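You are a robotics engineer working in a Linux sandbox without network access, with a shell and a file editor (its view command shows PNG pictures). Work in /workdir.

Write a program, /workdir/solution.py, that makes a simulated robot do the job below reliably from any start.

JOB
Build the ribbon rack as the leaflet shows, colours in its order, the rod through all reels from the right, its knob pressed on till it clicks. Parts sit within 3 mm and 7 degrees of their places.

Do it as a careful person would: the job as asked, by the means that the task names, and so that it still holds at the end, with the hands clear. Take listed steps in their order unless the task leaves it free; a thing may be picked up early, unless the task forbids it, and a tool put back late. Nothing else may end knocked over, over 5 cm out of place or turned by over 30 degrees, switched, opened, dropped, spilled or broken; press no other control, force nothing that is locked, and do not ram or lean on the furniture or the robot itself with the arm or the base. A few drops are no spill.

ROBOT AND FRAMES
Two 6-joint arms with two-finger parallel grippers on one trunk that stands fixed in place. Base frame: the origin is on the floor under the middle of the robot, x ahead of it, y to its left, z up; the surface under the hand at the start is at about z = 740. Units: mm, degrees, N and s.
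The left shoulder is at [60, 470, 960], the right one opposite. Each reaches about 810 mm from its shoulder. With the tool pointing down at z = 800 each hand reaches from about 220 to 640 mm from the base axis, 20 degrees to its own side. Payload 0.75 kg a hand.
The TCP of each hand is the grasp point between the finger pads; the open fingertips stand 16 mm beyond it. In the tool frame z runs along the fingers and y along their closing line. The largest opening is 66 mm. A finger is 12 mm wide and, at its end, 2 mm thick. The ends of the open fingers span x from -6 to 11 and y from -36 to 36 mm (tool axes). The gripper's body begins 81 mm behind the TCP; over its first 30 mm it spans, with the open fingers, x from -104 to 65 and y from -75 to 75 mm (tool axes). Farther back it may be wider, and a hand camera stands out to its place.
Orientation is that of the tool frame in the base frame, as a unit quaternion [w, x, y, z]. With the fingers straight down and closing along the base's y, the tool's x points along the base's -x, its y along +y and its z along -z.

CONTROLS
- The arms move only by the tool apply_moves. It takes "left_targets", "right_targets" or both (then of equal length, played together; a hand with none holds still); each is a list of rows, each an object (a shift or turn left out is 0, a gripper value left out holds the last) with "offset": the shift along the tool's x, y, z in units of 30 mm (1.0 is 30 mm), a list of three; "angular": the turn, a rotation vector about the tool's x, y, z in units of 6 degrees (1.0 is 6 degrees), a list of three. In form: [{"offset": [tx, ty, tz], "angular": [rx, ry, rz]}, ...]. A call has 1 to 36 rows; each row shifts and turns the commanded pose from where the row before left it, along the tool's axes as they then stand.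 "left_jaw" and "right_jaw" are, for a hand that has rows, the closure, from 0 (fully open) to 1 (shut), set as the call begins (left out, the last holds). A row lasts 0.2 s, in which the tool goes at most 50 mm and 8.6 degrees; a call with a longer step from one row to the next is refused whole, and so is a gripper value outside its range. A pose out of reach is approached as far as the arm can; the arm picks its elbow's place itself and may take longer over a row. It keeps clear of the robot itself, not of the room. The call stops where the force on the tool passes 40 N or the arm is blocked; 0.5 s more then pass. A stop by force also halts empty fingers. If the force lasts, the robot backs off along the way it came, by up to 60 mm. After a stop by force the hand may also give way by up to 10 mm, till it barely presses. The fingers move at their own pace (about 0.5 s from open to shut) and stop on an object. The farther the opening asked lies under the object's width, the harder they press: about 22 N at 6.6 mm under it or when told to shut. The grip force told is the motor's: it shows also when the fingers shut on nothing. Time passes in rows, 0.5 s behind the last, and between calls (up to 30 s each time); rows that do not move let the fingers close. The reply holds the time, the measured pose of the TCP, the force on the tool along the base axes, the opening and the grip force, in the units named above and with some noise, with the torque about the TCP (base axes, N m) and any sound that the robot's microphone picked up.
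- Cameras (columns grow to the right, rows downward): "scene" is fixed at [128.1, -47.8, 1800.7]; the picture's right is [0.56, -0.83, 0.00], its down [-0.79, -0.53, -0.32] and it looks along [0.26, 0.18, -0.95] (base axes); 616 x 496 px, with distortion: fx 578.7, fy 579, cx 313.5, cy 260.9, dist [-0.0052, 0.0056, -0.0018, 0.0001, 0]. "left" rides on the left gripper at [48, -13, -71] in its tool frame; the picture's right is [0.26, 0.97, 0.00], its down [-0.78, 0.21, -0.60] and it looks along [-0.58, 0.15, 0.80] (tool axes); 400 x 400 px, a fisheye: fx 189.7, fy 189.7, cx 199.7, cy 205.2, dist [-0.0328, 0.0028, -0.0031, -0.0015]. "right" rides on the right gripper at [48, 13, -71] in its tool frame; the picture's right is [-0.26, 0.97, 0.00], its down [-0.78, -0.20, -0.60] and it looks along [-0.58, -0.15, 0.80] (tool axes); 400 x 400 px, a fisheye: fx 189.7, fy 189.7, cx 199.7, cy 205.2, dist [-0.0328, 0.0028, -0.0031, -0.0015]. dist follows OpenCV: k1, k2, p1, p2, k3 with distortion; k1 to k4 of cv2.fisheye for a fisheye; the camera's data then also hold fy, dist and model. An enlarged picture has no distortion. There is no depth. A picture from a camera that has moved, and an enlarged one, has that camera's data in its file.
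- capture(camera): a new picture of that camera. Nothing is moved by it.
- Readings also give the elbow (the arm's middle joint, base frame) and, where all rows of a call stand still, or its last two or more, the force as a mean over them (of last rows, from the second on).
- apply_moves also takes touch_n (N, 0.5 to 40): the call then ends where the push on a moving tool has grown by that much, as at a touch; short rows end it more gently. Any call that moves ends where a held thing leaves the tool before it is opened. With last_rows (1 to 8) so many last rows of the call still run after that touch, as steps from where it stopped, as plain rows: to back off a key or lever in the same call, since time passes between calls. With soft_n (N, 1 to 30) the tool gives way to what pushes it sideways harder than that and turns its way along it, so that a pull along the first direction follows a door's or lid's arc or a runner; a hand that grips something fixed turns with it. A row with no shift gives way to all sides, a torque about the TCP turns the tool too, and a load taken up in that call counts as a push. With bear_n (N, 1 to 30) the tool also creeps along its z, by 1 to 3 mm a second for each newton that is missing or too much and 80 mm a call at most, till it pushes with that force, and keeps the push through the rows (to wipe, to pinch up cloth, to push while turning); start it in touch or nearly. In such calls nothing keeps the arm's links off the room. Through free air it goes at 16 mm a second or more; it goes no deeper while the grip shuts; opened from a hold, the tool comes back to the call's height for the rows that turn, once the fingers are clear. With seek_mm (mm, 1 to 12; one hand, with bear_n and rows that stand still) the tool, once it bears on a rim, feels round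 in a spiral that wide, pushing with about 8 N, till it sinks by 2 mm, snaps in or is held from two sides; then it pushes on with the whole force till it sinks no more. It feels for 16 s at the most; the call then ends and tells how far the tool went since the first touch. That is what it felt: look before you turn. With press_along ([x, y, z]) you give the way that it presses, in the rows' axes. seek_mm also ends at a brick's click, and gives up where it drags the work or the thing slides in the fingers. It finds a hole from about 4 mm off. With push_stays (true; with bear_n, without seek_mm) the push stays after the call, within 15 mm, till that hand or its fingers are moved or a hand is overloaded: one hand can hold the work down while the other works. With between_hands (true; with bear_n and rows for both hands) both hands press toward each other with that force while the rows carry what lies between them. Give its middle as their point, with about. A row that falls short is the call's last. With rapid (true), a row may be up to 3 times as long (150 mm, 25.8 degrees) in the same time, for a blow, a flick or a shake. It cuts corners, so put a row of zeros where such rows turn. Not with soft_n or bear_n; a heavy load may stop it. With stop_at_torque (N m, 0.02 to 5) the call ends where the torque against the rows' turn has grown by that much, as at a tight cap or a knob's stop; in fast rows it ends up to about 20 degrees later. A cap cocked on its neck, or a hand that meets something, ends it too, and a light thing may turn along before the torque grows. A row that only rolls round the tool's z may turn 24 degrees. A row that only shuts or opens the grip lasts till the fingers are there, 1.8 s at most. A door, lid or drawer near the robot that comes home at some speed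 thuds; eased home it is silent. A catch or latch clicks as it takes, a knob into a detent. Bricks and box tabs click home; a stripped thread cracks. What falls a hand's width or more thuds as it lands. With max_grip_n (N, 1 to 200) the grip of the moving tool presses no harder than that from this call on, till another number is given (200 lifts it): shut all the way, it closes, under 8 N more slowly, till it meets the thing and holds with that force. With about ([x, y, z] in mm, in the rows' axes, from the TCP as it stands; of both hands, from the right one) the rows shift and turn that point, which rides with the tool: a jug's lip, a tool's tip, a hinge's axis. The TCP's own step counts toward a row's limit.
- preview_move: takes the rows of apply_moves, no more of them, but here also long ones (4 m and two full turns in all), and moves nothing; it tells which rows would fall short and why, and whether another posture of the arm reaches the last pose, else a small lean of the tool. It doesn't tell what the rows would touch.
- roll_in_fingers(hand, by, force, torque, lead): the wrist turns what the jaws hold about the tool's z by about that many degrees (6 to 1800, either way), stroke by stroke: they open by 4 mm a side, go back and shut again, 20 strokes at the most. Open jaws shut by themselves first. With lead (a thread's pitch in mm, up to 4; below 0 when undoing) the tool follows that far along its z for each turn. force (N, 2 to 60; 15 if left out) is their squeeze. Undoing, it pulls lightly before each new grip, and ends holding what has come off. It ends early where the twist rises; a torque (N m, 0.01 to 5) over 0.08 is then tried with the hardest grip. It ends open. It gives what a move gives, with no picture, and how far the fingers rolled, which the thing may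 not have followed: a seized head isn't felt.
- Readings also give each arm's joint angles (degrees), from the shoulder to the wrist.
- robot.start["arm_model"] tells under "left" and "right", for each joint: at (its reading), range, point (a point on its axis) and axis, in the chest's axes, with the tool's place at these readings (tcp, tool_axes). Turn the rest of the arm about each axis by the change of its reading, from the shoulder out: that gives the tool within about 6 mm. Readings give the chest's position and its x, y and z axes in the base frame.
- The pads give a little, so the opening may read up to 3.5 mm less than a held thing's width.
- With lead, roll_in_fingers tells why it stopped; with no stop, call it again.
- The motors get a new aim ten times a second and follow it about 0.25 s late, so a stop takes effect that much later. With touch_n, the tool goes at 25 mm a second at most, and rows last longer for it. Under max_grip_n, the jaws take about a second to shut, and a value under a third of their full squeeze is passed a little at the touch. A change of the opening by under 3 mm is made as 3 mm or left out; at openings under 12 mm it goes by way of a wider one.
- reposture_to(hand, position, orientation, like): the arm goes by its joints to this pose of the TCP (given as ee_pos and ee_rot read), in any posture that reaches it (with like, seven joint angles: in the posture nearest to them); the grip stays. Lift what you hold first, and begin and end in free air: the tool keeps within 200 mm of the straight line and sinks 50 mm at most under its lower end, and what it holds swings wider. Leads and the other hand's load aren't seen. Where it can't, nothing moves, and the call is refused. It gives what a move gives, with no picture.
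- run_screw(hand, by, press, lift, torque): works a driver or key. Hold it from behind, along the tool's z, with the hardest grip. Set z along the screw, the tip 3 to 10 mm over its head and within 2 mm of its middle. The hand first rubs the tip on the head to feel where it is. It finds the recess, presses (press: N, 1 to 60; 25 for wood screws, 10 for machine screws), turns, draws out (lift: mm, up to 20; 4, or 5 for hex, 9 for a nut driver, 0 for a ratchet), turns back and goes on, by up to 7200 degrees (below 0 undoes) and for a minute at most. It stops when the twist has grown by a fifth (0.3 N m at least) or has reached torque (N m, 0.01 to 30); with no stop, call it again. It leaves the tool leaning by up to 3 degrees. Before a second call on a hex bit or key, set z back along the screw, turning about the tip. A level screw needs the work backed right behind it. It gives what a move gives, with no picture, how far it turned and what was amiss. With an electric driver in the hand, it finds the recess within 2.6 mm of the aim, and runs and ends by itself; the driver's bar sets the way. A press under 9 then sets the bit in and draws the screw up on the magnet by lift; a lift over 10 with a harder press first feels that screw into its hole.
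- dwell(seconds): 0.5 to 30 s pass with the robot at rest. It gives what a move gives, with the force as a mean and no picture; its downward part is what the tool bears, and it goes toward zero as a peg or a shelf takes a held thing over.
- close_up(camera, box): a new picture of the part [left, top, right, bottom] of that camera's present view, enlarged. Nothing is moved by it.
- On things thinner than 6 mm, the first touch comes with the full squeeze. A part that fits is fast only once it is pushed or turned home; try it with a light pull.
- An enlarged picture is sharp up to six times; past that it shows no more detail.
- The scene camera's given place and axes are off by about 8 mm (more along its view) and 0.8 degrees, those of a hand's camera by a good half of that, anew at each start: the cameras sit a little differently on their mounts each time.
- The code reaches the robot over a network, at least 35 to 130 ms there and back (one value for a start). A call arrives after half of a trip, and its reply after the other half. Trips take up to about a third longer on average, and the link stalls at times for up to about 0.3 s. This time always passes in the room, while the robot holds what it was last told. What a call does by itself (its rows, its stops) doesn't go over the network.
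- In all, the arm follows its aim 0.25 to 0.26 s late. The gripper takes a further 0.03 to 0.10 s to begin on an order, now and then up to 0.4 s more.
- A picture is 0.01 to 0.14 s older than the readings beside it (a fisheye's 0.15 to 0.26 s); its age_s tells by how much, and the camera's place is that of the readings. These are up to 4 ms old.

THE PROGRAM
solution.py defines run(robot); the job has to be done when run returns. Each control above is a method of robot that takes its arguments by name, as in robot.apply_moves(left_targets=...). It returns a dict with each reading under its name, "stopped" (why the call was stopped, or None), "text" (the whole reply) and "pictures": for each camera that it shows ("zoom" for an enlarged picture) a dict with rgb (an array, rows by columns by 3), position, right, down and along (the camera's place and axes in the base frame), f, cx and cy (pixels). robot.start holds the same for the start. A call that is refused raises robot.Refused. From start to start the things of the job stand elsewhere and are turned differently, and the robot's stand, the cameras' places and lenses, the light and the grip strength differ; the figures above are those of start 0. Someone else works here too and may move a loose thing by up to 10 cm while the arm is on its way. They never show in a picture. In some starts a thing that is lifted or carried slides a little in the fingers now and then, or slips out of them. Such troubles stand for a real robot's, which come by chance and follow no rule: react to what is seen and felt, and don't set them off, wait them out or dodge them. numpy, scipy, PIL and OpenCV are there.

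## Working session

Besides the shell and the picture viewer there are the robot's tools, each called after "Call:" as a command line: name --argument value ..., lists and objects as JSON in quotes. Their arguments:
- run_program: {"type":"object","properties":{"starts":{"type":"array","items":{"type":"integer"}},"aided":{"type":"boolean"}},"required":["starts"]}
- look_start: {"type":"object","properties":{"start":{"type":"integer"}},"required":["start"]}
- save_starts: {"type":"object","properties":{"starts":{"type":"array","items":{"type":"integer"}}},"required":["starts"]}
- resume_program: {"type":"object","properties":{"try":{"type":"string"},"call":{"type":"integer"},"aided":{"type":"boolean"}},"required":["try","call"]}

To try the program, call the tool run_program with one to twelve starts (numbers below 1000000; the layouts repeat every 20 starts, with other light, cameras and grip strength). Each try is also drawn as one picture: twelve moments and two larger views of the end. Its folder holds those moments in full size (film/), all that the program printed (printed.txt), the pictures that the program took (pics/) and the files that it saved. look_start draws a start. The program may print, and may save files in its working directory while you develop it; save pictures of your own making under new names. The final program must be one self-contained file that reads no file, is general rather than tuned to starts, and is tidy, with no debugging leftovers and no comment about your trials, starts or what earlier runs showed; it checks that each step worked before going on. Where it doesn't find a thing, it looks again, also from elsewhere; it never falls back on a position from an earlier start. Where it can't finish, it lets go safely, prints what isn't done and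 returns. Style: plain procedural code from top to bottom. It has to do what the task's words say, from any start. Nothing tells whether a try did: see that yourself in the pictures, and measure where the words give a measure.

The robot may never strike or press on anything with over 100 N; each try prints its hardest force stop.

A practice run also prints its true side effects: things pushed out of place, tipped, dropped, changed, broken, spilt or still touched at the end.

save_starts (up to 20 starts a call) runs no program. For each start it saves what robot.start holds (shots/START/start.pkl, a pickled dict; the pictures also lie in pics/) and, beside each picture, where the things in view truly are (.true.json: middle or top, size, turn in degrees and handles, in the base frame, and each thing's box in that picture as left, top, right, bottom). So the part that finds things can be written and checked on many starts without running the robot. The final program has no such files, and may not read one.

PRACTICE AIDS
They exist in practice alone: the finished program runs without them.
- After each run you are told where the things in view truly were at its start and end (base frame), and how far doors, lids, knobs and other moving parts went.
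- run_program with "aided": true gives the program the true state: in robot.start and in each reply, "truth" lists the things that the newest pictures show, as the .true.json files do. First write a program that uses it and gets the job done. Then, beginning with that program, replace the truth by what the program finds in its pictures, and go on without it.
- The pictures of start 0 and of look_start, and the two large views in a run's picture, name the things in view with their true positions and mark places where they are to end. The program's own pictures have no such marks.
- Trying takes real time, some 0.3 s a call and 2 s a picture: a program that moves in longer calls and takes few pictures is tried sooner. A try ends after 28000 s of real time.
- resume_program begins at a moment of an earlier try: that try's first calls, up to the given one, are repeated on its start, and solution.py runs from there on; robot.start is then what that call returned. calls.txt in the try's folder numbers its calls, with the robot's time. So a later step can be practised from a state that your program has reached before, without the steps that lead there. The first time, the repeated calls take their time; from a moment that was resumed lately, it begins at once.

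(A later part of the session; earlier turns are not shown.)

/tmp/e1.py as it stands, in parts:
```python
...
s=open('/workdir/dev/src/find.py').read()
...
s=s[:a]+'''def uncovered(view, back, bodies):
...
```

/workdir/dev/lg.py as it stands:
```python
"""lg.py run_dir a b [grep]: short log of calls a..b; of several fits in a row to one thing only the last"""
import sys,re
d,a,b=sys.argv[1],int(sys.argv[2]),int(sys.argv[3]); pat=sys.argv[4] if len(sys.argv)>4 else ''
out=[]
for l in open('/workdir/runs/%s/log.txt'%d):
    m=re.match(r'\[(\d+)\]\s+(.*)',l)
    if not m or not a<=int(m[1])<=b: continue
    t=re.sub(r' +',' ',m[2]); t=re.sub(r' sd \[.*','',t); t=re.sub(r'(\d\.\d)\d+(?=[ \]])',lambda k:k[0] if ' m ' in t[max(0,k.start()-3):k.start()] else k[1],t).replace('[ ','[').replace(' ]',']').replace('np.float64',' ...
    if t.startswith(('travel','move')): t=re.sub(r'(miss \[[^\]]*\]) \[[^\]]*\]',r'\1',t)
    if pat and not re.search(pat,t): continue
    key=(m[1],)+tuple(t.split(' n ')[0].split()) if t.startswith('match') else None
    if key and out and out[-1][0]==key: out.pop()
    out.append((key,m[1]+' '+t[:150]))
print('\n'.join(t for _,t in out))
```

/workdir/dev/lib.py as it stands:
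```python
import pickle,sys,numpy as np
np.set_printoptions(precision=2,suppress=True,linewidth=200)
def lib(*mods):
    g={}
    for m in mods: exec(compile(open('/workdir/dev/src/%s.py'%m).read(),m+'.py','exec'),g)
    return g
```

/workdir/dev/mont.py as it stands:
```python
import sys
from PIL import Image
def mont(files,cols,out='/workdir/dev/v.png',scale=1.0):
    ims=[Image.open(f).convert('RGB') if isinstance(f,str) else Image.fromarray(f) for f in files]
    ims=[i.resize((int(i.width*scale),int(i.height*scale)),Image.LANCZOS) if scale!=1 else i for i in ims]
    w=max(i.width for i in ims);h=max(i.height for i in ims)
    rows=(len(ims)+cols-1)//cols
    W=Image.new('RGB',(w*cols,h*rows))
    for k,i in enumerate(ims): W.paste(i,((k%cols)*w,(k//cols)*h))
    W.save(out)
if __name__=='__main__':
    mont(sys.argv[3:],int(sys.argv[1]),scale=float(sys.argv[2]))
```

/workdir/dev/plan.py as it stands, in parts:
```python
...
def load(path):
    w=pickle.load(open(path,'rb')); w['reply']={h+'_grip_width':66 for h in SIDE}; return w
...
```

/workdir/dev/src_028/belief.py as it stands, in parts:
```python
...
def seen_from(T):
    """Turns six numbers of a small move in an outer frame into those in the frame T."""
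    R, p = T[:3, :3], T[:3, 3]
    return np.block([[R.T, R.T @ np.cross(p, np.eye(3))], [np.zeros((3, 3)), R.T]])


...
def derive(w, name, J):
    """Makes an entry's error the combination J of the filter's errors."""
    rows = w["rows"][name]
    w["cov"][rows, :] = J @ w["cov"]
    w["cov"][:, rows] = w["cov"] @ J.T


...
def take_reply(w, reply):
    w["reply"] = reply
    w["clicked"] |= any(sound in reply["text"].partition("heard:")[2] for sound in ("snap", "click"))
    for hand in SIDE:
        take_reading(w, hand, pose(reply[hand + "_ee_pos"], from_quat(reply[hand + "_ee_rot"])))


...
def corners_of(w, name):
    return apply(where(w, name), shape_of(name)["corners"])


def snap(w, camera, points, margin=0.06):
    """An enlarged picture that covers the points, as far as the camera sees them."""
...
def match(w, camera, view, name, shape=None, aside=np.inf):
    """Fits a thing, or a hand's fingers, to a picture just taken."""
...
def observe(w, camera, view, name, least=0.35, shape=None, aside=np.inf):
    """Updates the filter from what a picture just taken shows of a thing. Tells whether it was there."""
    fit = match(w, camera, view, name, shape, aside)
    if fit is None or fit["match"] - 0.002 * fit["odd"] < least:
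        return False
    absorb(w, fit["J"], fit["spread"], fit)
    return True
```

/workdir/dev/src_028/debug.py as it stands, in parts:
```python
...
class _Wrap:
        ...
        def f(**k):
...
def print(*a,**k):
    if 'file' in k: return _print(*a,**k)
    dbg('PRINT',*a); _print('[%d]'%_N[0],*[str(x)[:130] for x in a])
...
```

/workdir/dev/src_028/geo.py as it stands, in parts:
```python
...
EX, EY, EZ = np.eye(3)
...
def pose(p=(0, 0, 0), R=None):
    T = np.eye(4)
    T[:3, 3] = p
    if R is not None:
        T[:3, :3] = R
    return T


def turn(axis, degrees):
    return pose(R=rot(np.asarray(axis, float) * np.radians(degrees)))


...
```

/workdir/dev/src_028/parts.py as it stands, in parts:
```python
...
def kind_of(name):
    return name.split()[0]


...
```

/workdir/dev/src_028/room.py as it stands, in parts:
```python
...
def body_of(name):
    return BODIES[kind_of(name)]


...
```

View /workdir/dev/v.png

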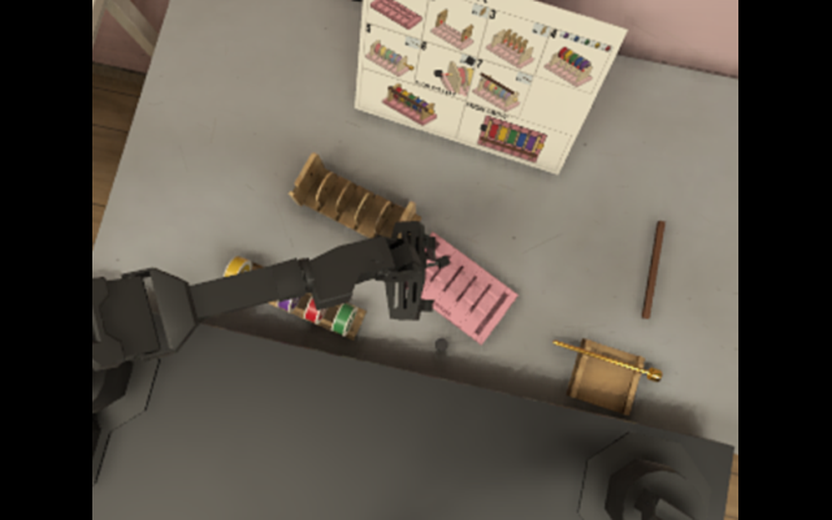

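```bash
cd /workdir/dev; python3 lg.py 028_start42 345 421 'SITE|GRASP|PRINT|WORK|move|travel|SHIFT|settle|SEAT|STEP|match left (rod|end)' | cut -c1-150; python3 lg.py 028_start42 0 345 'SEAT'
```

```text
346 GRASP left reel 4 ease 23.0 z [-0.1 -0.3 -0.9] y [0.8 -0.5 -0.]
347 travel left at [259.2 103.8 825.5] miss [0.3 0.3 0.8] room 83 w 65.9 2.6s
349 move left at [260.2 104.7 781.4] miss [-0.4 -0.3 0.0] F [0.3, -0.7, 1.9] w 65.9
350 settle left True 0 from [-0.9 -0.9 0.1] [0.1 -0.0 0.0] to [-0.9 -0.9 0.1] [0.1 -0.0 0.0]
352 move left at [261.1 105.1 810.] miss [-1.1 -0.1 0.7] F [-0.6, 0.6, -3.4] w 56.3
353 travel left at [388.2 -65.5 886.8] miss [-2.0 0.2 -1.0] room 21 w 56.3 4.9s
354 match left end 1 n 156 m 0.38 odd 6.0 chg [0.6 0.1 0.1 0.0 0.2 0.0]
354 WORK reel 4 [-0.3 2.0 86.2 4. -0.0 0.6]
355 move left at [387.2 -64.1 870.5] miss [-0.6 -1.2 0.2] F [0.6, -0.1, 1.1] w 56.3
356 match left end 1 n 124 m 0.39 odd 1.8 chg [0.3 0.1 -0.0 0.0 0.0 -0.0]
356 WORK reel 4 [-0.5 0.9 70.1 3.9 0.0 0.1]
357 settle left True 1 from [0.7 -0.8 -1.1] [0.0 -0.0 -0.1] to [0.3 0.9 0.4] [0.1 -0.1 -0.1]
358 move left at [384.8 -65. 848.6] miss [1.6 -0.4 2.1] F [0.9, -1.4, 1.1] w 56.3
359 WORK reel 4 [0.8 -0.7 48.9 3.9 0.1 0.0]
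360 move left at [384.9 -65.6 825.] miss [1.5 0.3 0.8] F [0.5, 0.5, 1.1] w 56.3
361 move left at [385.8 -64.9 801.3] miss [0.5 -0.3 -0.9] F [0.1, 0.1, 3.6] w 56.3
363 move left at [385.4 -60.1 855.8] miss [0.1 1.0 0.7] F [-0.4, -0.3, -0.9] w 65.9
364 SEAT reel 4 [0.2 -0.2 0.6 -0. -0.8 0.0]
364 STEP threading the rod
365 travel left at [213.7 530.5 1058.] miss [1.3 -0.4 1.9] room 76 w 65.9 5.3s
366 GRASP right rod ease 23.0 z [-0.1 0.3 -0.9] y [-0.8 -0.4 0.]
367 travel right at [318.5 -346.5 816.5] miss [0.1 0.9 -0.0] room 95 w 41.9 5.1s
369 move right at [319.3 -345.1 771.3] miss [-0.6 -0.3 -0.0] F [1.1, -0.3, 0.6] w 41.9
371 settle right True 1 from [-1.6 -0.1 0.1] [-0.2 0.2 0.2] to [0.0 0.1 -1.0] [-0.1 0.1 0.0]
373 move right at [316.6 -344.8 799.] miss [1.0 -0.1 1.1] F [-0.4, -0.1, -2.9] w 22.7
374 travel right at [329.4 -309.2 811.3] miss [-0.5 -0.5 1.2] room 40 w 22.7 2.8s
376 travel left at [321. -81.1 914.] miss [0.9 0.1 0.3] room 22 w 65.9 9.8s
377 match left rod n 196 m 0.79 odd 2.8 chg [0.7 0.6 1.7 0.0 -1.1 -0.5]
377 match left end 1 n 188 m 0.50 odd 0.2 chg [-0.0 0.1 0.0 -0.0 0.0 -0.0]
377 WORK rod [215.3 -1.1 9.5 -0.0 -0.7 -1.0]
378 move right at [335.2 -288.5 801.8] miss [0.0 0.7 0.5] F [-2.9, -0.4, 1.3] w 22.7
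379 match left rod n 208 m 0.77 odd 3.3 chg [-0.0 0.2 -0.0 -0.0 2.5 0.5]
379 match left end 1 n 188 m 0.50 odd 0.3 chg [0.0 0.1 0.1 -0.0 -0.0 -0.0]
379 WORK rod [193.2 0.5 -0.5 -0.1 2.3 0.4]
380 travel left at [306.1 -75.6 905.8] miss [1.7 -0.2 -0.1] room 76 w 65.9 7.3s
381 match left rod n 196 m 0.77 odd 2.0 chg [1.0 -0.4 -0.3 0. -1.7 -0.2]
381 match left end 1 n 255 m 0.47 odd 0.1 chg [-0.0 -0.0 0.1 -0. 0.0 -0.0]
381 WORK rod [192.6 2.4 -0.5 0.0 0.8 0.6]
382 settle right True 1 from [-2.1 -0.3 -2.3] [-0.0 -0.8 -0.6] to [-0.7 -0.2 0.5] [0.2 -0.2 0.0]
383 move right at [338.1 -274.7 800.8] miss [0.5 7.7 1.8] F [-3.7, -7.5, 1.9] w 22.7
384 match left rod n 181 m 0.79 odd 5.2 chg [0.0 0.8 1.3 0.0 -0.1 -0.1]
384 match left end 1 n 245 m 0.43 odd 14.4 chg [-0.1 0.3 0.1 -0.0 -7.2 0.1]
384 WORK rod [179.0 0.9 -0.9 0.0 -0.6 -0.3]
385 move right at [334.4 -288. 801.7] miss [0.0 0.2 0.2] F [2.2, 2.1, -1.8] w 22.7
386 match left rod n 202 m 0.78 odd 0.8 chg [-0.1 0.0 0.0 -0.0 0.1 -0.3]
386 match left end 1 n 264 m 0.52 odd 16.0 chg [-0.0 -0.1 0.2 0.0 7.6 0.3]
386 WORK rod [192.8 -0.4 -0.3 0.1 -0.0 -0.4]
387 settle right True 1 from [-2.3 -1.0 -1.4] [-0.1 0.0 0.4] to [-2.0 -0.1 -0.7] [0.1 0.0 0.4]
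388 move right at [338.9 -274.7 797.4] miss [0.8 7.5 2.6] F [-3.4, -6.2, 1.6] w 22.7
389 match left rod n 181 m 0.78 odd 0.8 chg [0.1 -0.0 -0.1 -0.0 0.3 -0.1]
389 match left end 1 n 271 m 0.45 odd 13.2 chg [-0.4 0.1 0.0 0.0 -6.8 0.0]
389 WORK rod [179.4 1.4 -4.9 0.0 -0.0 0.0]
390 move right at [334.5 -287.7 801.1] miss [-0. 0.6 1.1] F [1.6, 1.9, -2.8] w 22.7
391 match left rod n 201 m 0.77 odd 1.0 chg [-0.2 0.2 0.3 -0. -0.0 -0.1]
391 match left end 1 n 261 m 0.52 odd 12.7 chg [0.1 -0.2 0.2 0.0 6.8 0.1]
391 WORK rod [192.8 0.1 -1.0 -0.1 0.0 -0.3]
395 settle right True 4 from [-2.3 -1.4 3.4] [0.1 -0.0 0.3] to [0.3 -0.2 -0.7] [-0.4 -0.1 -0.2]
396 move right at [339.3 -273.4 802.3] miss [-0.1 6.6 2.3] F [-4.0, -4.9, 1.0] w 22.7
397 match left rod n 177 m 0.79 odd 1.0 chg [0.3 -0.1 -0.0 -0.0 0.7 -0.0]
397 match left end 1 n 262 m 0.45 odd 13.8 chg [-0.3 0.2 0.0 0.0 -7.1 0.0]
397 WORK rod [178.1 2.1 -0.1 0.0 0.4 0.4]
398 move right at [333.3 -287.3 801.7] miss [0.5 0.3 0.7] F [2.5, 1.3, -1.8] w 22.7
399 match left rod n 200 m 0.77 odd 0.7 chg [-0.2 -0.2 0.0 -0. -0.0 -0.1]
399 match left end 1 n 267 m 0.55 odd 14.2 chg [0.3 -0.4 0.3 0.0 7.1 0.1]
399 WORK rod [192.8 -0.9 -0.8 0.0 -0.1 0.0]
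402 settle right True 3 from [-2.3 3.5 0.2] [-0.0 0.1 -0.0] to [-0.8 -0.1 -0.1] [-0.1 0.1 0.1]
403 move right at [340.7 -274. 799.4] miss [0.5 6.9 2.0] F [-3.3, -5.6, 1.8] w 22.7
404 match left rod n 179 m 0.78 odd 1.0 chg [0.1 0.2 0.4 -0. 0.7 -0.1]
404 match left end 1 n 266 m 0.44 odd 13.5 chg [-0.3 0.2 0.0 0.0 -7.1 0.0]
404 WORK rod [178.4 4. -2.9 0.0 0.2 -0.1]
405 move right at [333.8 -286.8 801.9] miss [0.0 0.0 0.4] F [2.1, 1.2, -2.4] w 22.7
406 match left rod n 200 m 0.77 odd 0.5 chg [-0.1 -0.0 -0.1 -0. -0.0 0.0]
406 match left end 1 n 255 m 0.54 odd 13.0 chg [0.4 -0.2 0.1 0.0 6.7 -0.1]
406 WORK rod [192.3 0.1 -0.6 -0.1 -0.0 0.0]
410 settle right True 4 from [-1.8 -2.6 -0.1] [0.1 0.0 -0.0] to [0.0 -0.0 -0.6] [-0.1 0.0 -0.4]
411 move right at [336. -272.5 799.8] miss [-0.2 6.8 1.7] F [-3.2, -5.0, 0.9] w 22.7
412 match left rod n 178 m 0.79 odd 1.4 chg [0.4 -0.3 0.1 -0.0 0.9 0.]
412 match left end 1 n 276 m 0.46 odd 11.7 chg [-0.5 0.3 0.0 0.0 -6.1 0.0]
412 WORK rod [178.8 -1.4 -2.9 0.0 0.3 0.1]
413 move right at [334.3 -286.7 801.8] miss [-0.2 0.5 0.8] F [1.8, 1.3, -2.9] w 22.7
414 match left rod n 200 m 0.77 odd 1.3 chg [-0.3 0.3 0.3 -0.0 0.0 -0.0]
414 match left end 1 n 264 m 0.55 odd 12.4 chg [0.3 -0.4 0.3 0.0 6.6 0.1]
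414 WORK rod [192.6 0.7 -0.7 0.2 -0.0 -0.0]
417 settle right True 3 from [-2.1 -0.8 -3.1] [-0.2 0.0 0.0] to [-1.6 -0.1 -0.0] [0.2 0.1 -0.3]
418 move right at [338.9 -273.2 796.4] miss [-0.4 7.4 2.2] F [-4.0, -6.4, 1.8] w 22.7
419 match left rod n 181 m 0.78 odd 0.9 chg [0.2 0.0 0.3 -0.0 0.6 -0.0]
419 match left end 1 n 255 m 0.44 odd 12.7 chg [-0.1 0.1 -0. -0.0 -7.0 -0.0]
419 WORK rod [178.9 2.3 -6.1 -0.1 0.2 0.3]
420 move right at [333.1 -286. 801.2] miss [0.4 0.1 1.3] F [1.9, 1.6, -2.6] w 22.7
420 PRINT Trouble while threading the rod: the rod does not find the first hole
135 SEAT end 1 [-0.1 0.0 -0.3 -0.1 -0.2 0.0]
151 SEAT end 0 [-0.0 0.7 0.2 0.1 0.0 0.0]
167 SEAT divider 0 [0. 0.5 -0.2 -0.0 -0.2 0.2]
185 SEAT divider 1 [-0.0 0.4 -0.4 -0.1 -0.2 0.2]
206 SEAT divider 2 [-0.0 0.5 -0.4 -0.0 -0.2 0.1]
222 SEAT divider 3 [-0.0 0.4 -0.5 -0.4 -0.2 0.1]
246 SEAT reel 0 [0.5 0.5 -0.5 -0. -0.1 0.1]
270 SEAT reel 1 [-0.2 -0.0 0.8 -0. 0.3 0.3]
288 SEAT reel 2 [-0.1 0.0 1.4 -0. 0.2 0.2]
308 SEAT reel 3 [0.9 0.1 0.7 0. -0.3 0.0]
```

```bash
cd /workdir/dev; R=../runs/028_start42; python3 mont.py 3 0.55 $R/ov_0364_l.jpg $R/ov_0377_l.jpg $R/ov_0381_l.jpg $R/ov_0384_l.jpg $R/ov_0389_l.jpg $R/ov_0419_l.jpg; python3 lg.py 028_start42 74 136 'GRASP|PRINT|WORK|SHIFT|SEAT|STEP|FOUND|TRUE|match left end' | cut -c1-150
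```

```text
74 PRINT Trouble while setting in the end 1: injected drop
75 PRINT Trouble while setting in the end 1: the end 1 has slipped out of the fingers
86 FOUND end 1 [374.8 -85.3 823.2] yaw -102.9 up [0. 0.0 -1.]
87 TRUE end 1 (([-2.5, 0.6, -0.8]), [377.0, -86.0, 786.0], -103.0, 0)
87 STEP setting in the end 1
88 SHIFT end 1 right to [520. -178. 786.] up [0. -1. 0.] tool z [0. 0.8 -0.5] 8.4s
88 GRASP right end 1 ease 23.0 z [-0.4 0.1 -0.8] y [0.2 0.9 -0.]
102 SHIFT end 1 right to [222. 40. 786.] up [0. -1. 0.] tool z [0. -0. -1.] 3.7s
102 GRASP right end 1 ease 23.0 z [0. 0. -1.] y [-1. -0. -0.]
118 GRASP left end 1 ease 23.0 z [-0.6 -0. -0.7] y [-0.0 1. 0.]
120 match left end 1 n 284 m 0.59 odd 1.8 chg [0.0 -0.2 -1.1 0.0 -0.0 -0.4]
122 match left end 1 n 265 m 0.62 odd 1.6 chg [0.3 -0.4 -0.1 -0.2 -0.0 -0.1]
127 match left end 1 n 233 m 0.59 odd 1.1 chg [-0.1 -0.1 -0.4 -0.4 0.3 0.3]
127 WORK end 1 [0.7 0.7 39.8 3.0 0.5 0.1]
129 match left end 1 n 234 m 0.60 odd 0.1 chg [0.0 0.2 -0.0 0.3 0.0 -0.0]
129 WORK end 1 [0.8 2.9 18.6 4.0 0.0 -0.1]
132 match left end 1 n 178 m 0.53 odd 0.5 chg [-0.2 1.3 0.7 1.2 0.3 -0.1]
132 WORK end 1 [-0.3 2.3 0.5 1.2 0.4 -0.3]
135 match left end 1 n 208 m 0.37 odd 0.7 chg [-0.3 0.1 -0.4 -0.1 -0.2 0.0]
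135 SEAT end 1 [-0.1 0.0 -0.3 -0.1 -0.2 0.0]
135 STEP setting in the end 0
136 GRASP left end 0 ease 23.0 z [0.2 -0. -0.9] y [0.0 1. 0.]
```

View /workdir/dev/v.png

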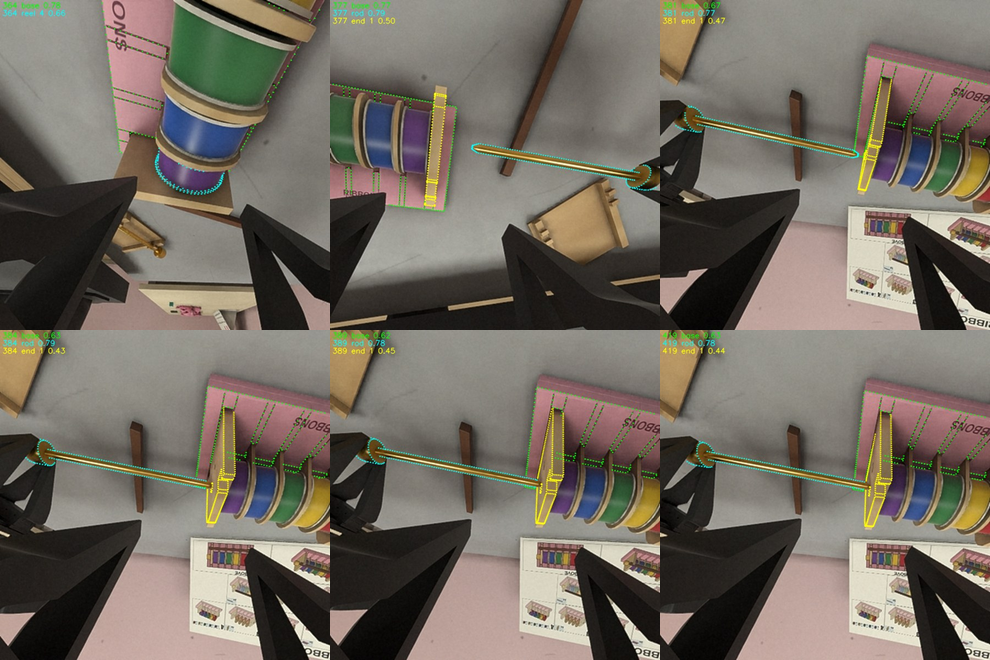

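```bash
cd /workdir/dev; cat replay.py; ls ../runs/028_start42/pics | head -5; ls ../runs/028_start42/pics | wc -l
```

```text
"""replay.py run_dir upto [src]: runs the program on a recorded try; moves jump to the recorded readings"""
import sys,re,pickle,json,os,numpy as np
from PIL import Image
np.set_printoptions(precision=1,suppress=True,linewidth=200)
d='/workdir/runs/'+sys.argv[1]; upto=int(sys.argv[2]); src=sys.argv[3] if len(sys.argv)>3 else 'src'
V=os.environ.get('V')
g={}
for m in 'geo shape parts fit belief room move grip find handle site steps main'.split(): exec(compile(open('/workdir/dev/%s/%s.py'%(src,m)).read(),m+'.py','exec'),g)
rec=pickle.load(open(d+'/calls.pkl','rb')); calls=[c for c in rec['calls'] if not isinstance(c[2],str)]
events=[(int(m[1]),m[2]) for m in (re.match(r'\[(\d+)\]\s+(travel|move|settle|jaw)',l) for l in open(d+'/log.txt')) if m]
sites=[re.findall(r'-?\d+\.?\d*',l.replace('float64','').split('SITE')[1])[:3] for l in open(d+'/log.txt') if 'SITE' in l]
N=[0]; W=[None]; ODD=[]
class Stop(Exception): pass
def play(n):
    while N[0]<n:
        c=calls[N[0]]; N[0]+=1
        if c[0] not in ('close_up','capture'): g['take_reply'](W[0],c[2])
    if N[0]>upto: raise Stop('upto')
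def ev(kind):
    def f(w,*a,**k):
        for i,(n,e) in enumerate(events):
            if e==kind and n>=N[0]:
                if any(c[0]=='close_up' for c in calls[N[0]:n]): return True
                del events[:i+1]; play(n); return True
    return f
class R:
    class Refused(Exception): pass
    start=rec['start']
    def close_up(s,camera,box):
        n=next(i for i in range(N[0],len(calls)) if calls[i][0]=='close_up'); play(n); N[0]+=1
        if calls[n][1]['camera']!=camera: raise Stop('out of step')
        p=dict(calls[n][2]['pictures']['zoom']); p['rgb']=np.array(Image.open(d+'/pics/%03d_zoom.png'%PICS[sum(c[0]=='close_up' for c in calls[:n])]).convert('RGB'))
        return {'pictures':{'zoom':p}}
PICS=sorted(int(f.split('_')[0]) for f in os.listdir(d+'/pics') if f.endswith('zoom.png'))
def anchor(w,h): W[0]=w; w['aim'][h]=w['read'][h]
g.update(travel=ev('travel'),move=ev('move'),settle=ev('settle'),set_jaw=ev('jaw'),anchor=anchor,command=lambda *a,**k:0,follow=lambda w,*a:play(N[0]+1))
g['watch']=lambda w,*a,**k:g['travel'](w)
_vp=g['viewpoints']
g['choose_site']=lambda w:g['flat_pose'](*map(float,sites.pop(0)))
_obs=g['observe']; _abs=g['absorb']; CUR=[None]
def observe(w,camera,view,name,*a,**k):
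    CUR[0]=(camera,name); r=_obs(w,camera,view,name,*a,**k)
    if not r and V: print(N[0],camera,name,'not seen')
    return r
def absorb(w,J,spread,fit):
    _abs(w,J,spread,fit)
    if 'match' in fit:
        if CUR[0][0]!='scene': ODD.append(fit['odd'])
        if V and (V=='2' or CUR[0][0]!='scene'): print(N[0],*CUR[0],'m %.2f odd %.1f'%(fit['match'],fit['odd']),fit['change']*[1,1,1,57.3,57.3,57.3],err(w) if 'stand' in w['things'] else '')
g.update(observe=observe,absorb=absorb)
k=int(d.split('start')[1])%20
tr=rec['start'].get('truth') or json.load(open('/workdir/shots/%d/pics/000_scene.true.json'%k))['things']
B0=[t for t in tr if t['name']=='ribbon rack base'][0]['centre']; E=[t['centre'] for t in json.load(open('/workdir/shots/%d/pics/000_scene.true.json'%k))['things']+tr if t['name']=='rack end']; E=[e for i,e in enumerate(E) if all(np.linalg.norm(np.subtract(e,f))>9 for f in E[:i])]
def err(w):
    J=g['sensitivity'](w,None,'stand'); S=J@w['cov']@J.T
    return '%s sd %.1f'%(g['middle_of'](w,'stand')[:2]-np.mean(E,axis=0)[:2] if len(E)==2 else None,np.sqrt((S[0,0]+S[1,1])/2))
out=[]
def step(name,f):
    def h(w,*a):
        if name=='laying the base' and not out: out.append(err(w))
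        return f(w,*a)
    return h
g['STEPS'][:]=[(a,step(a,f),*b) for a,f,*b in g['STEPS']]
def regroup(w):
    if w['aim']: raise Stop('trouble')
    W[0]=w
    for h in g['SIDE']: anchor(w,h)
g['regroup']=regroup
try: g['run'](R())
except Stop as e: why=e
w=W[0]
print(sys.argv[1],N[0],why,*out,'->',err(w) if 'stand' in w['value'] else '','odd med %.1f p90 %.1f max %.1f n %d'%(np.median(ODD),np.percentile(ODD,90),max(ODD),len(ODD)) if ODD else '',flush=True)
if V: print({h:np.degrees(w['value'][h+' joints']) for h in g['SIDE']})
000_left.json
000_left.png
000_right.json
000_right.png
000_scene.json
506
```

```bash
cd /workdir/dev; cat > t_twin.py <<'E'
from lib import *
import glob,re,os
from PIL import Image
g=lib(*'geo shape parts fit belief room move grip find handle site steps'.split()); globals().update(g)
def turn_belief(w,name,S):
    w["value"][name]=w["value"][name]@S
    derive(w,name,seen_from(S)@np.eye(len(w["cov"]))[w["rows"][name]])
AX={"end":(EX,EY,EZ),"divider":(EX,),"knob":(EY,)}
for d in sys.argv[1:]:
    d='../runs/'+d
    rec=pickle.load(open(d+'/calls.pkl','rb')); calls=[c for c in rec['calls'] if not isinstance(c[2],str)]
    PICS=sorted(int(f.split('_')[0]) for f in os.listdir(d+'/pics') if f.endswith('zoom.png'))
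    L=open(d+'/log.txt').read().split('\n'); out=[]
    for i,l in enumerate(L):
        m=re.match(r'\[(\d+)\] STEP (setting in the (end \d|divider [03])|pressing the (knob))',l)
        if not m: continue
        n=int(m[1]); name=m[3] or m[4]; w=pickle.load(open(d+'/w_%d.pkl'%n,'rb'))
        rest=[x for x in L[i+1:i+12] if 'travel' not in x and 'SHIFT' not in x and 'TEXT' not in x]
        if name in w['lost'] or not rest or 'GRASP' not in rest[0] or name not in rest[0]: continue
        looks=0; res=[]
        while looks<2 and n<len(calls):
            c=calls[n]; n+=1
            if c[0]=='close_up':
                class R:
                    def close_up(s,camera,box):
                        p=dict(c[2]['pictures']['zoom']); p['rgb']=np.array(Image.open(d+'/pics/%03d_zoom.png'%PICS[sum(x[0]=='close_up' for x in calls[:n-1])]).convert('RGB')); return {'pictures':{'zoom':p}}
                w['robot']=R(); cam=c[1]['camera']
                view=snap(w,cam,corners_of(w,name)); looks+=1
                for k in ([w['parent'][name]] if w['parent'][name] else []): observe(w,cam,view,k)
                ms=[]; ce=body_of(name)['centre']
                for S in [np.eye(4)]+[pose(ce)@turn(a,180)@pose(-ce) for a in AX[kind_of(name)]]:
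                    turn_belief(w,name,S); f=match(w,cam,view,name); ms.append(f['match']-0.002*f['odd'] if f else 0); turn_belief(w,name,S)
                observe(w,cam,view,name)
                res.append('%.2f'%ms[0]+''.join('%+.2f'%(x-ms[0]) for x in ms[1:]))
            elif c[0]!='capture': take_reply(w,c[2])
        out.append('%s%s@%d %s'%(name,'' if w['parent'][name] else '*',n,' '.join(res)))
    print(d[8:],' | '.join(out),flush=True)
E
(python3 t_twin.py 028_start42 028_start43 028_start46 028_start47 028_start48 028_start49 > /tmp/tw1.txt 2>&1 &) ; python3 t_twin.py 028_start50 028_start52 028_start54 028_start55 028_start57 027_start40 027_start45 2>&1; sleep 5; cat /tmp/tw1.txt
```

```text
028_start50 end 0@89 0.63-0.03-0.01-0.17 0.63-0.06-0.03-0.15 | divider 0@105 0.71-0.25 0.71-0.31 | divider 3@154 0.70-0.27 0.67-0.29 | knob*@316 0.67-0.13 0.64-0.30
028_start52 end 1@55 0.50-0.03-0.02-0.11 0.49-0.04-0.01-0.06 | end 0@95 0.51-0.02-0.00-0.09 0.51-0.04-0.03-0.09 | divider 0@137 0.63-0.17 0.59-0.19 | divider 0*@161 0.60-0.13 0.58-0.14 | divider 3@214 0.59-0.15 0.60-0.22
028_start54 end 1@93 0.57-0.05-0.03-0.15 0.57-0.09-0.04-0.11 | end 0@113 0.61-0.05-0.03-0.16 0.61-0.07-0.05-0.14 | divider 0@129 0.69-0.24 0.69-0.30 | divider 3@184 0.68-0.24 0.66-0.29 | knob*@338 0.64-0.11 0.64-0.28
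028_start55 end 1@62 0.53-0.01-0.01-0.16 0.59-0.05-0.05-0.14 | end 0@81 0.59-0.02-0.02-0.19 0.59-0.04-0.01-0.11 | divider 0@99 0.69-0.19 0.71-0.31 | divider 3@163 0.69-0.23 0.70-0.30
028_start57 end 1@57 0.55-0.05-0.01-0.14 0.58-0.07-0.04-0.13 | end 1*@81 0.62-0.03-0.01-0.10 0.60-0.03-0.01-0.10 | end 0@98 0.59-0.05-0.02-0.17 0.59-0.06-0.02-0.14 | end 0*@121 0.62-0.03-0.03-0.14 0.61-0.05-0.02-0.11 | divider 0@140 0.66-0.22 0.70-0.32 | divider 0*@174 0.65-0.27 0.64-0.31 | divider 3@485 0.66-0.22 0.66-0.30 | divider 3*@565 0.58-0.18 0.59-0.21 | knob*@766 0.65-0.13 0.63-0.27 | knob*@794 0.66-0.18 0.47-0.15
027_start40 end 1@59 0.59-0.01+0.01-0.10 0.57-0.05-0.02-0.12 | end 1*@81 0.60-0.02-0.01-0.12 0.59-0.03-0.02-0.11 | end 0@105 0.61-0.01+0.01-0.13 0.61-0.05-0.05-0.14 | divider 0@123 0.68-0.20 0.69-0.25 | divider 3@188 0.67-0.21 0.66-0.27 | knob*@358 0.66-0.14 0.60-0.21 | knob*@449 0.47-0.12 0.55-0.11
027_start45 end 0@102 0.57-0.03-0.01-0.14 0.57-0.04-0.03-0.13 | divider 0@118 0.68-0.21 0.66-0.27 | divider 3@173 0.66-0.21 0.65-0.26 | knob*@402 0.64-0.09 0.60-0.18 | knob*@429 0.58-0.16 0.59-0.17
028_start42 end 1@67 0.60-0.06-0.04-0.15 0.61-0.06-0.01-0.09 | end 1*@92 0.53-0.03-0.17+0.01 0.48-0.01-0.14+0.01 | end 0@140 0.61-0.05-0.02-0.18 0.61-0.07-0.03-0.16 | divider 0@156 0.70-0.26 0.70-0.32 | divider 3@211 0.68-0.25 0.68-0.32
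028_start43 end 1@79 0.57-0.04-0.03-0.16 0.56-0.08-0.04-0.12 | end 1*@131 0.79-0.20-0.30-0.30 0.78-0.18-0.25-0.41 | end 0@181 0.59-0.04-0.02-0.16 0.59-0.07-0.05-0.13 | divider 0@201 0.70-0.23 0.68-0.29 | divider 3@681 0.67-0.17 0.66-0.28 | divider 3*@704 0.80-0.52 0.77-0.49 | knob*@925 0.68-0.18 0.60-0.21
028_start46 end 1@104 0.55-0.05-0.03-0.14 0.61-0.09-0.05-0.14 | end 1*@133 0.57-0.05-0.03-0.13 0.63-0.09-0.05-0.14 | end 0@154 0.61-0.05-0.03-0.16 0.60-0.06-0.04-0.14 | divider 0@174 0.70-0.26 0.70-0.31 | divider 3@299 0.67-0.22 0.66-0.29 | divider 3*@431 0.82-0.55 0.79-0.51 | divider 3*@469 0.80-0.56 0.77-0.51 | knob*@676 0.64-0.13 0.66-0.25
028_start47 end 1@118 0.54-0.06-0.05-0.18 0.56-0.07-0.04-0.10 | end 0@144 0.57-0.03-0.00-0.20 0.60-0.08-0.02-0.17 | divider 0@165 0.61-0.21 0.67-0.32 | divider 3@238 0.62-0.22 0.64-0.29 | knob*@457 0.83-0.19 0.73-0.12
028_start48 end 1@63 0.53-0.01-0.01-0.15 0.57-0.07-0.03-0.14 | end 0@82 0.57-0.04-0.01-0.17 0.57-0.07-0.03-0.15 | divider 0@99 0.68-0.23 0.66-0.29 | divider 3@220 0.65-0.23 0.64-0.28 | knob*@415 0.64-0.21 0.54-0.20
028_start49 end 1*@92 0.67-0.14-0.13-0.20 0.63-0.02-0.10-0.27 | end 0@125 0.60-0.07-0.01-0.18 0.59-0.07-0.02-0.15 | end 0*@147 0.63-0.13-0.13-0.18 0.35-0.05-0.09-0.22 | divider 0@182 0.62-0.20 0.67-0.31 | divider 3@277 0.64-0.23 0.66-0.31 | divider 3*@332 0.69-0.44 0.71-0.41 | knob*@510 0.60-0.12 0.61-0.20 | knob*@540 0.52-0.16 0.54-0.17
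```

```bash
cd /workdir/dev; cat > t_seat.py <<'E'
import glob,re,numpy as np,collections
D=collections.defaultdict(list)
for f in sorted(glob.glob('../runs/02[3-9]_start*/log.txt')):
    L=open(f).read().split('\n')
    for i,l in enumerate(L):
        m=re.search(r'SEAT (\w+)',l)
        if m:
            g=re.search(r' m ([\d.]+) odd ([\d.]+)',L[i-1]); D[m[1]].append((float(g[1])-0.002*float(g[2]),f.split('/')[2],l.split()[0]))
for k,v in D.items():
    v.sort(); print(k,len(v),np.percentile([x[0] for x in v],[5,50,95]).round(2),[(round(a,2),b,c) for a,b,c in v[:5]])
E
python3 t_seat.py; python3 lg.py 028_start52 505 556 'GRASP|PRINT|WORK|move|travel|SHIFT|settle|FOUND|TRUE|DRAG|STOP' | cut -c1-150
```

```text
end 82 [0.47 0.56 0.61] [(0.37, '028_start42', '[135]'), (0.44, '023_start19', '[82]'), (0.44, '028_start52', '[90]'), (0.45, '027_start45', '[97]'), (0.47, '026_start36', '[86]')]
divider 148 [0.56 0.67 0.73] [(0.5, '023_start19', '[158]'), (0.52, '023_start19', '[125]'), (0.52, '023_start7', '[171]'), (0.53, '023_start19', '[141]'), (0.56, '028_start52', '[209]')]
reel 170 [0.6  0.69 0.74] [(0.48, '023_start7', '[282]'), (0.54, '023_start19', '[276]'), (0.55, '023_start18', '[291]'), (0.55, '026_start20', '[448]'), (0.58, '023_start18', '[212]')]
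bar 33 [0.62 0.69 0.73] [(0.57, '026_start38', '[559]'), (0.62, '023_start19', '[381]'), (0.63, '028_start43', '[1055]'), (0.63, '023_start6', '[454]'), (0.63, '028_start48', '[515]')]
505 move right at [397.8 -138.6 803.2] miss [0.9 -1.1 0.6] F [0.5, 0.9, -2.3] w 21.8
507 GRASP right rod ease 23.0 z [-0.3 -0. -0.9] y [0. -1. 0.]
508 travel right at [453.7 -140.4 809.4] miss [-0.3 -0.8 -0.4] room 29 w 41.8 4.9s
510 move right at [453.4 -142.1 763.3] miss [1.3 0.0 0.4] F [-4.5, -3.0, 1.5] w 41.8
512 settle right True 1 from [1.7 -0.5 0.6] [0.2 0.2 -0.0] to [0.3 0.1 -0.1] [0.1 0.0 -0.0]
513 PRINT Trouble while threading the rod: the rod is not where it was
516 move right at [454.6 -141.4 813.1] miss [-0.2 0.1 0.6] F [0.9, 0.5, -2.4] w 10.0
518 travel right at [214.1 -530.3 1058.6] miss [0.8 0.3 1.4] room 76 w 65.6 10.1s
522 travel right at [334.4 -112.7 880.5] miss [1.1 1.0 -0.0] room 17 w 65.6 6.1s
524 travel right at [312.7 -172.2 878.1] miss [1.3 1.1 2.3] room 53 w 65.6 6.3s
525 FOUND rod [247. -143.5 751.7] yaw -179.9 up [0.0 0. 1.]
526 TRUE rod (([2.2, 1.7, 4.2]), [328.0, -145.0, 744.0], -91.0, 90)
526 SHIFT rod right to [340. -56.8 752.0] up [0.0 0. 1.] tool z [0. 0.2 -0.9] 2.9s
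526 GRASP right rod ease 23.0 z [-0.2 -0. -0.9] y [0. -1. 0.]
527 travel right at [290.9 -144.8 806.3] miss [0.3 1.3 -0.0] room 79 w 21.9 4.8s
529 move right at [290.4 -145.1 761.4] miss [0.9 1.7 -0.3] F [1.1, -0.3, 6.4] w 21.9
536 STOPPED stopped in row 2 (right hand): the force on the tool passed its limit at 41 N (the readings are from after the stop); the commanded pose i
537 PRINT Trouble while threading the rod: stopped in row 2 (right hand): the force on the tool passed its limit at 41 N (the readings are from after 
540 move right at [291.9 -143. 812.1] miss [-1.0 -0.4 1.5] F [-0.2, -0.5, -2.7] w 27.9
540 SHIFT rod right to [320. -56.8 752.0] up [0.0 0. 1.] tool z [0. 0.2 -0.9] 2.5s
540 GRASP right rod ease 23.0 z [-0.2 -0. -0.9] y [0. -1. -0.]
541 travel right at [290.7 -144.5 804.5] miss [0.1 1.0 1.3] room 79 w 21.9 1.7s
543 move right at [290.7 -143. 762.4] miss [0.2 -0.3 -1.4] F [-0.2, -2.7, 9.9] w 21.4
552 STOPPED stopped in row 2 (right hand): the force on the tool passed its limit at 41 N (the readings are from after the stop); the commanded pose i
553 PRINT Trouble while threading the rod: stopped in row 2 (right hand): the force on the tool passed its limit at 41 N (the readings are from after 
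556 move right at [292.6 -143.1 812.8] miss [-1.1 -0.0 1.2] F [0.6, -0.1, -0.8] w 28.4
556 SHIFT rod right to [320. -56.8 752.0] up [0.0 0. 1.] tool z [0. 0.2 -0.9] 3.1s
556 GRASP right rod ease 23.0 z [-0.2 -0. -0.9] y [0. -1. -0.]
```

```bash
cd /workdir/dev; python3 lg.py 028_start52 484 537 'GRASP|PRINT|WORK|move|SHIFT|settle|FOUND|TRUE|DRAG|STOP|jaw|match right' | cut -c1-150;  R=../runs/028_start52; python3 mont.py 3 0.55 $R/ov_0491_r.jpg $R/ov_0506_r.jpg $R/ov_0509_r.jpg $R/ov_0511_r.jpg $R/ov_0528_r.jpg $R/ov_0530_r.jpg
```

```text
486 match right rod n 210 m 0.63 odd 14.7 chg [-3.8 -0.5 -8.1 -0.0 1.3 -0.0]
488 match right rod n 208 m 0.65 odd 9.1 chg [3.9 0.0 2.3 -0.2 -1.3 0.4]
488 FOUND rod [459.7 -67.2 762.] yaw 84.9 up [0.0 -0. 1.]
489 TRUE rod (([6.3, 32.1, 1.7]), [446.0, -182.0, 756.0], -99.0, 87)
489 SHIFT rod right to [443.1 -140. 752.0] up [0.0 0. 1.] tool z [0.2 0. -0.9] 3.6s
489 GRASP right rod ease 23.0 z [0.0 0.2 -0.9] y [-1. 0.0 -0.]
491 match right rod n 145 m 0.55 odd 15.1 chg [-2.5 -1.8 -4.4 -0.0 0.7 -0.3]
492 move right at [456.5 -112.6 768.1] miss [-0.1 1.6 1.0] F [-0.3, 0.1, 0.8] w 22.4
493 match right rod n 147 m 0.51 odd 2.3 chg [-0.1 -0.6 0.9 -0.0 0.1 -0.2]
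497 settle right True 4 from [-2.2 -0.8 -1.7] [0.1 -0.2 0.1] to [0.5 0.3 -0.6] [0.0 0.3 0.0]
498 jaw right 0 6.8 22.9
499 move right at [456.4 -111.3 798.3] miss [0.0 0.4 0.9] F [0.4, 0.4, -2.5] w 6.8
501 match right rod n 77 m 0.66 odd 1.5 chg [0.0 -0.5 -0.4 -0. 1.1 -0.0]
502 move right at [399.2 -140.3 767.9] miss [-0.4 0.7 -0.0] F [0.7, -0.6, 1.0] w 6.8
502 settle right True 0 from [-0.4 0.7 -0.0] [-0.1 -0.2 -0.0] to [-0.4 0.7 -0.0] [-0.1 -0.2 -0.0]
503 move right at [397.9 -141.9 758.9] miss [0.9 2.3 0.5] F [-0.9, -1.8, 2.4] w 6.8
504 jaw right 22 21.8 0.0
505 move right at [397.8 -138.6 803.2] miss [0.9 -1.1 0.6] F [0.5, 0.9, -2.3] w 21.8
506 match right rod n 129 m 0.51 odd 3.7 chg [0.0 -1.3 -0.1 0. 0.0 0.2]
507 GRASP right rod ease 23.0 z [-0.3 -0. -0.9] y [0. -1. 0.]
509 match right rod n 196 m 0.59 odd 3.9 chg [1.3 -0.9 -0.7 -0.0 0.0 -0.6]
510 move right at [453.4 -142.1 763.3] miss [1.3 0.0 0.4] F [-4.5, -3.0, 1.5] w 41.8
511 match right rod n 186 m 0.55 odd 8.2 chg [-0.8 -0.3 -1.7 0.0 0.2 -0.3]
512 settle right True 1 from [1.7 -0.5 0.6] [0.2 0.2 -0.0] to [0.3 0.1 -0.1] [0.1 0.0 -0.0]
513 jaw right 0 0.0 18.3
513 PRINT Trouble while threading the rod: the rod is not where it was
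516 move right at [454.6 -141.4 813.1] miss [-0.2 0.1 0.6] F [0.9, 0.5, -2.4] w 10.0
523 match right rod n 216 m 0.73 odd 20.9 chg [-2.7 -2.5 -4.6 -0.2 0.9 -0.7]
525 match right rod n 216 m 0.76 odd 9.7 chg [-1.4 2.6 -1.3 0.2 0.5 0.7]
525 FOUND rod [247. -143.5 751.7] yaw -179.9 up [0.0 0. 1.]
526 TRUE rod (([2.2, 1.7, 4.2]), [328.0, -145.0, 744.0], -91.0, 90)
526 SHIFT rod right to [340. -56.8 752.0] up [0.0 0. 1.] tool z [0. 0.2 -0.9] 2.9s
526 GRASP right rod ease 23.0 z [-0.2 -0. -0.9] y [0. -1. 0.]
528 match right rod n 141 m 0.71 odd 16.9 chg [-3.1 -1.0 -3.2 -0.0 0.3 -0.2]
529 move right at [290.4 -145.1 761.4] miss [0.9 1.7 -0.3] F [1.1, -0.3, 6.4] w 21.9
530 match right rod n 145 m 0.63 odd 12.9 chg [-0.0 -0.7 -2.8 0.0 0.2 0.0]
536 STOPPED stopped in row 2 (right hand): the force on the tool passed its limit at 41 N (the readings are from after the stop); the commanded pose i
537 PRINT Trouble while threading the rod: stopped in row 2 (right hand): the force on the tool passed its limit at 41 N (the readings are from after 
```

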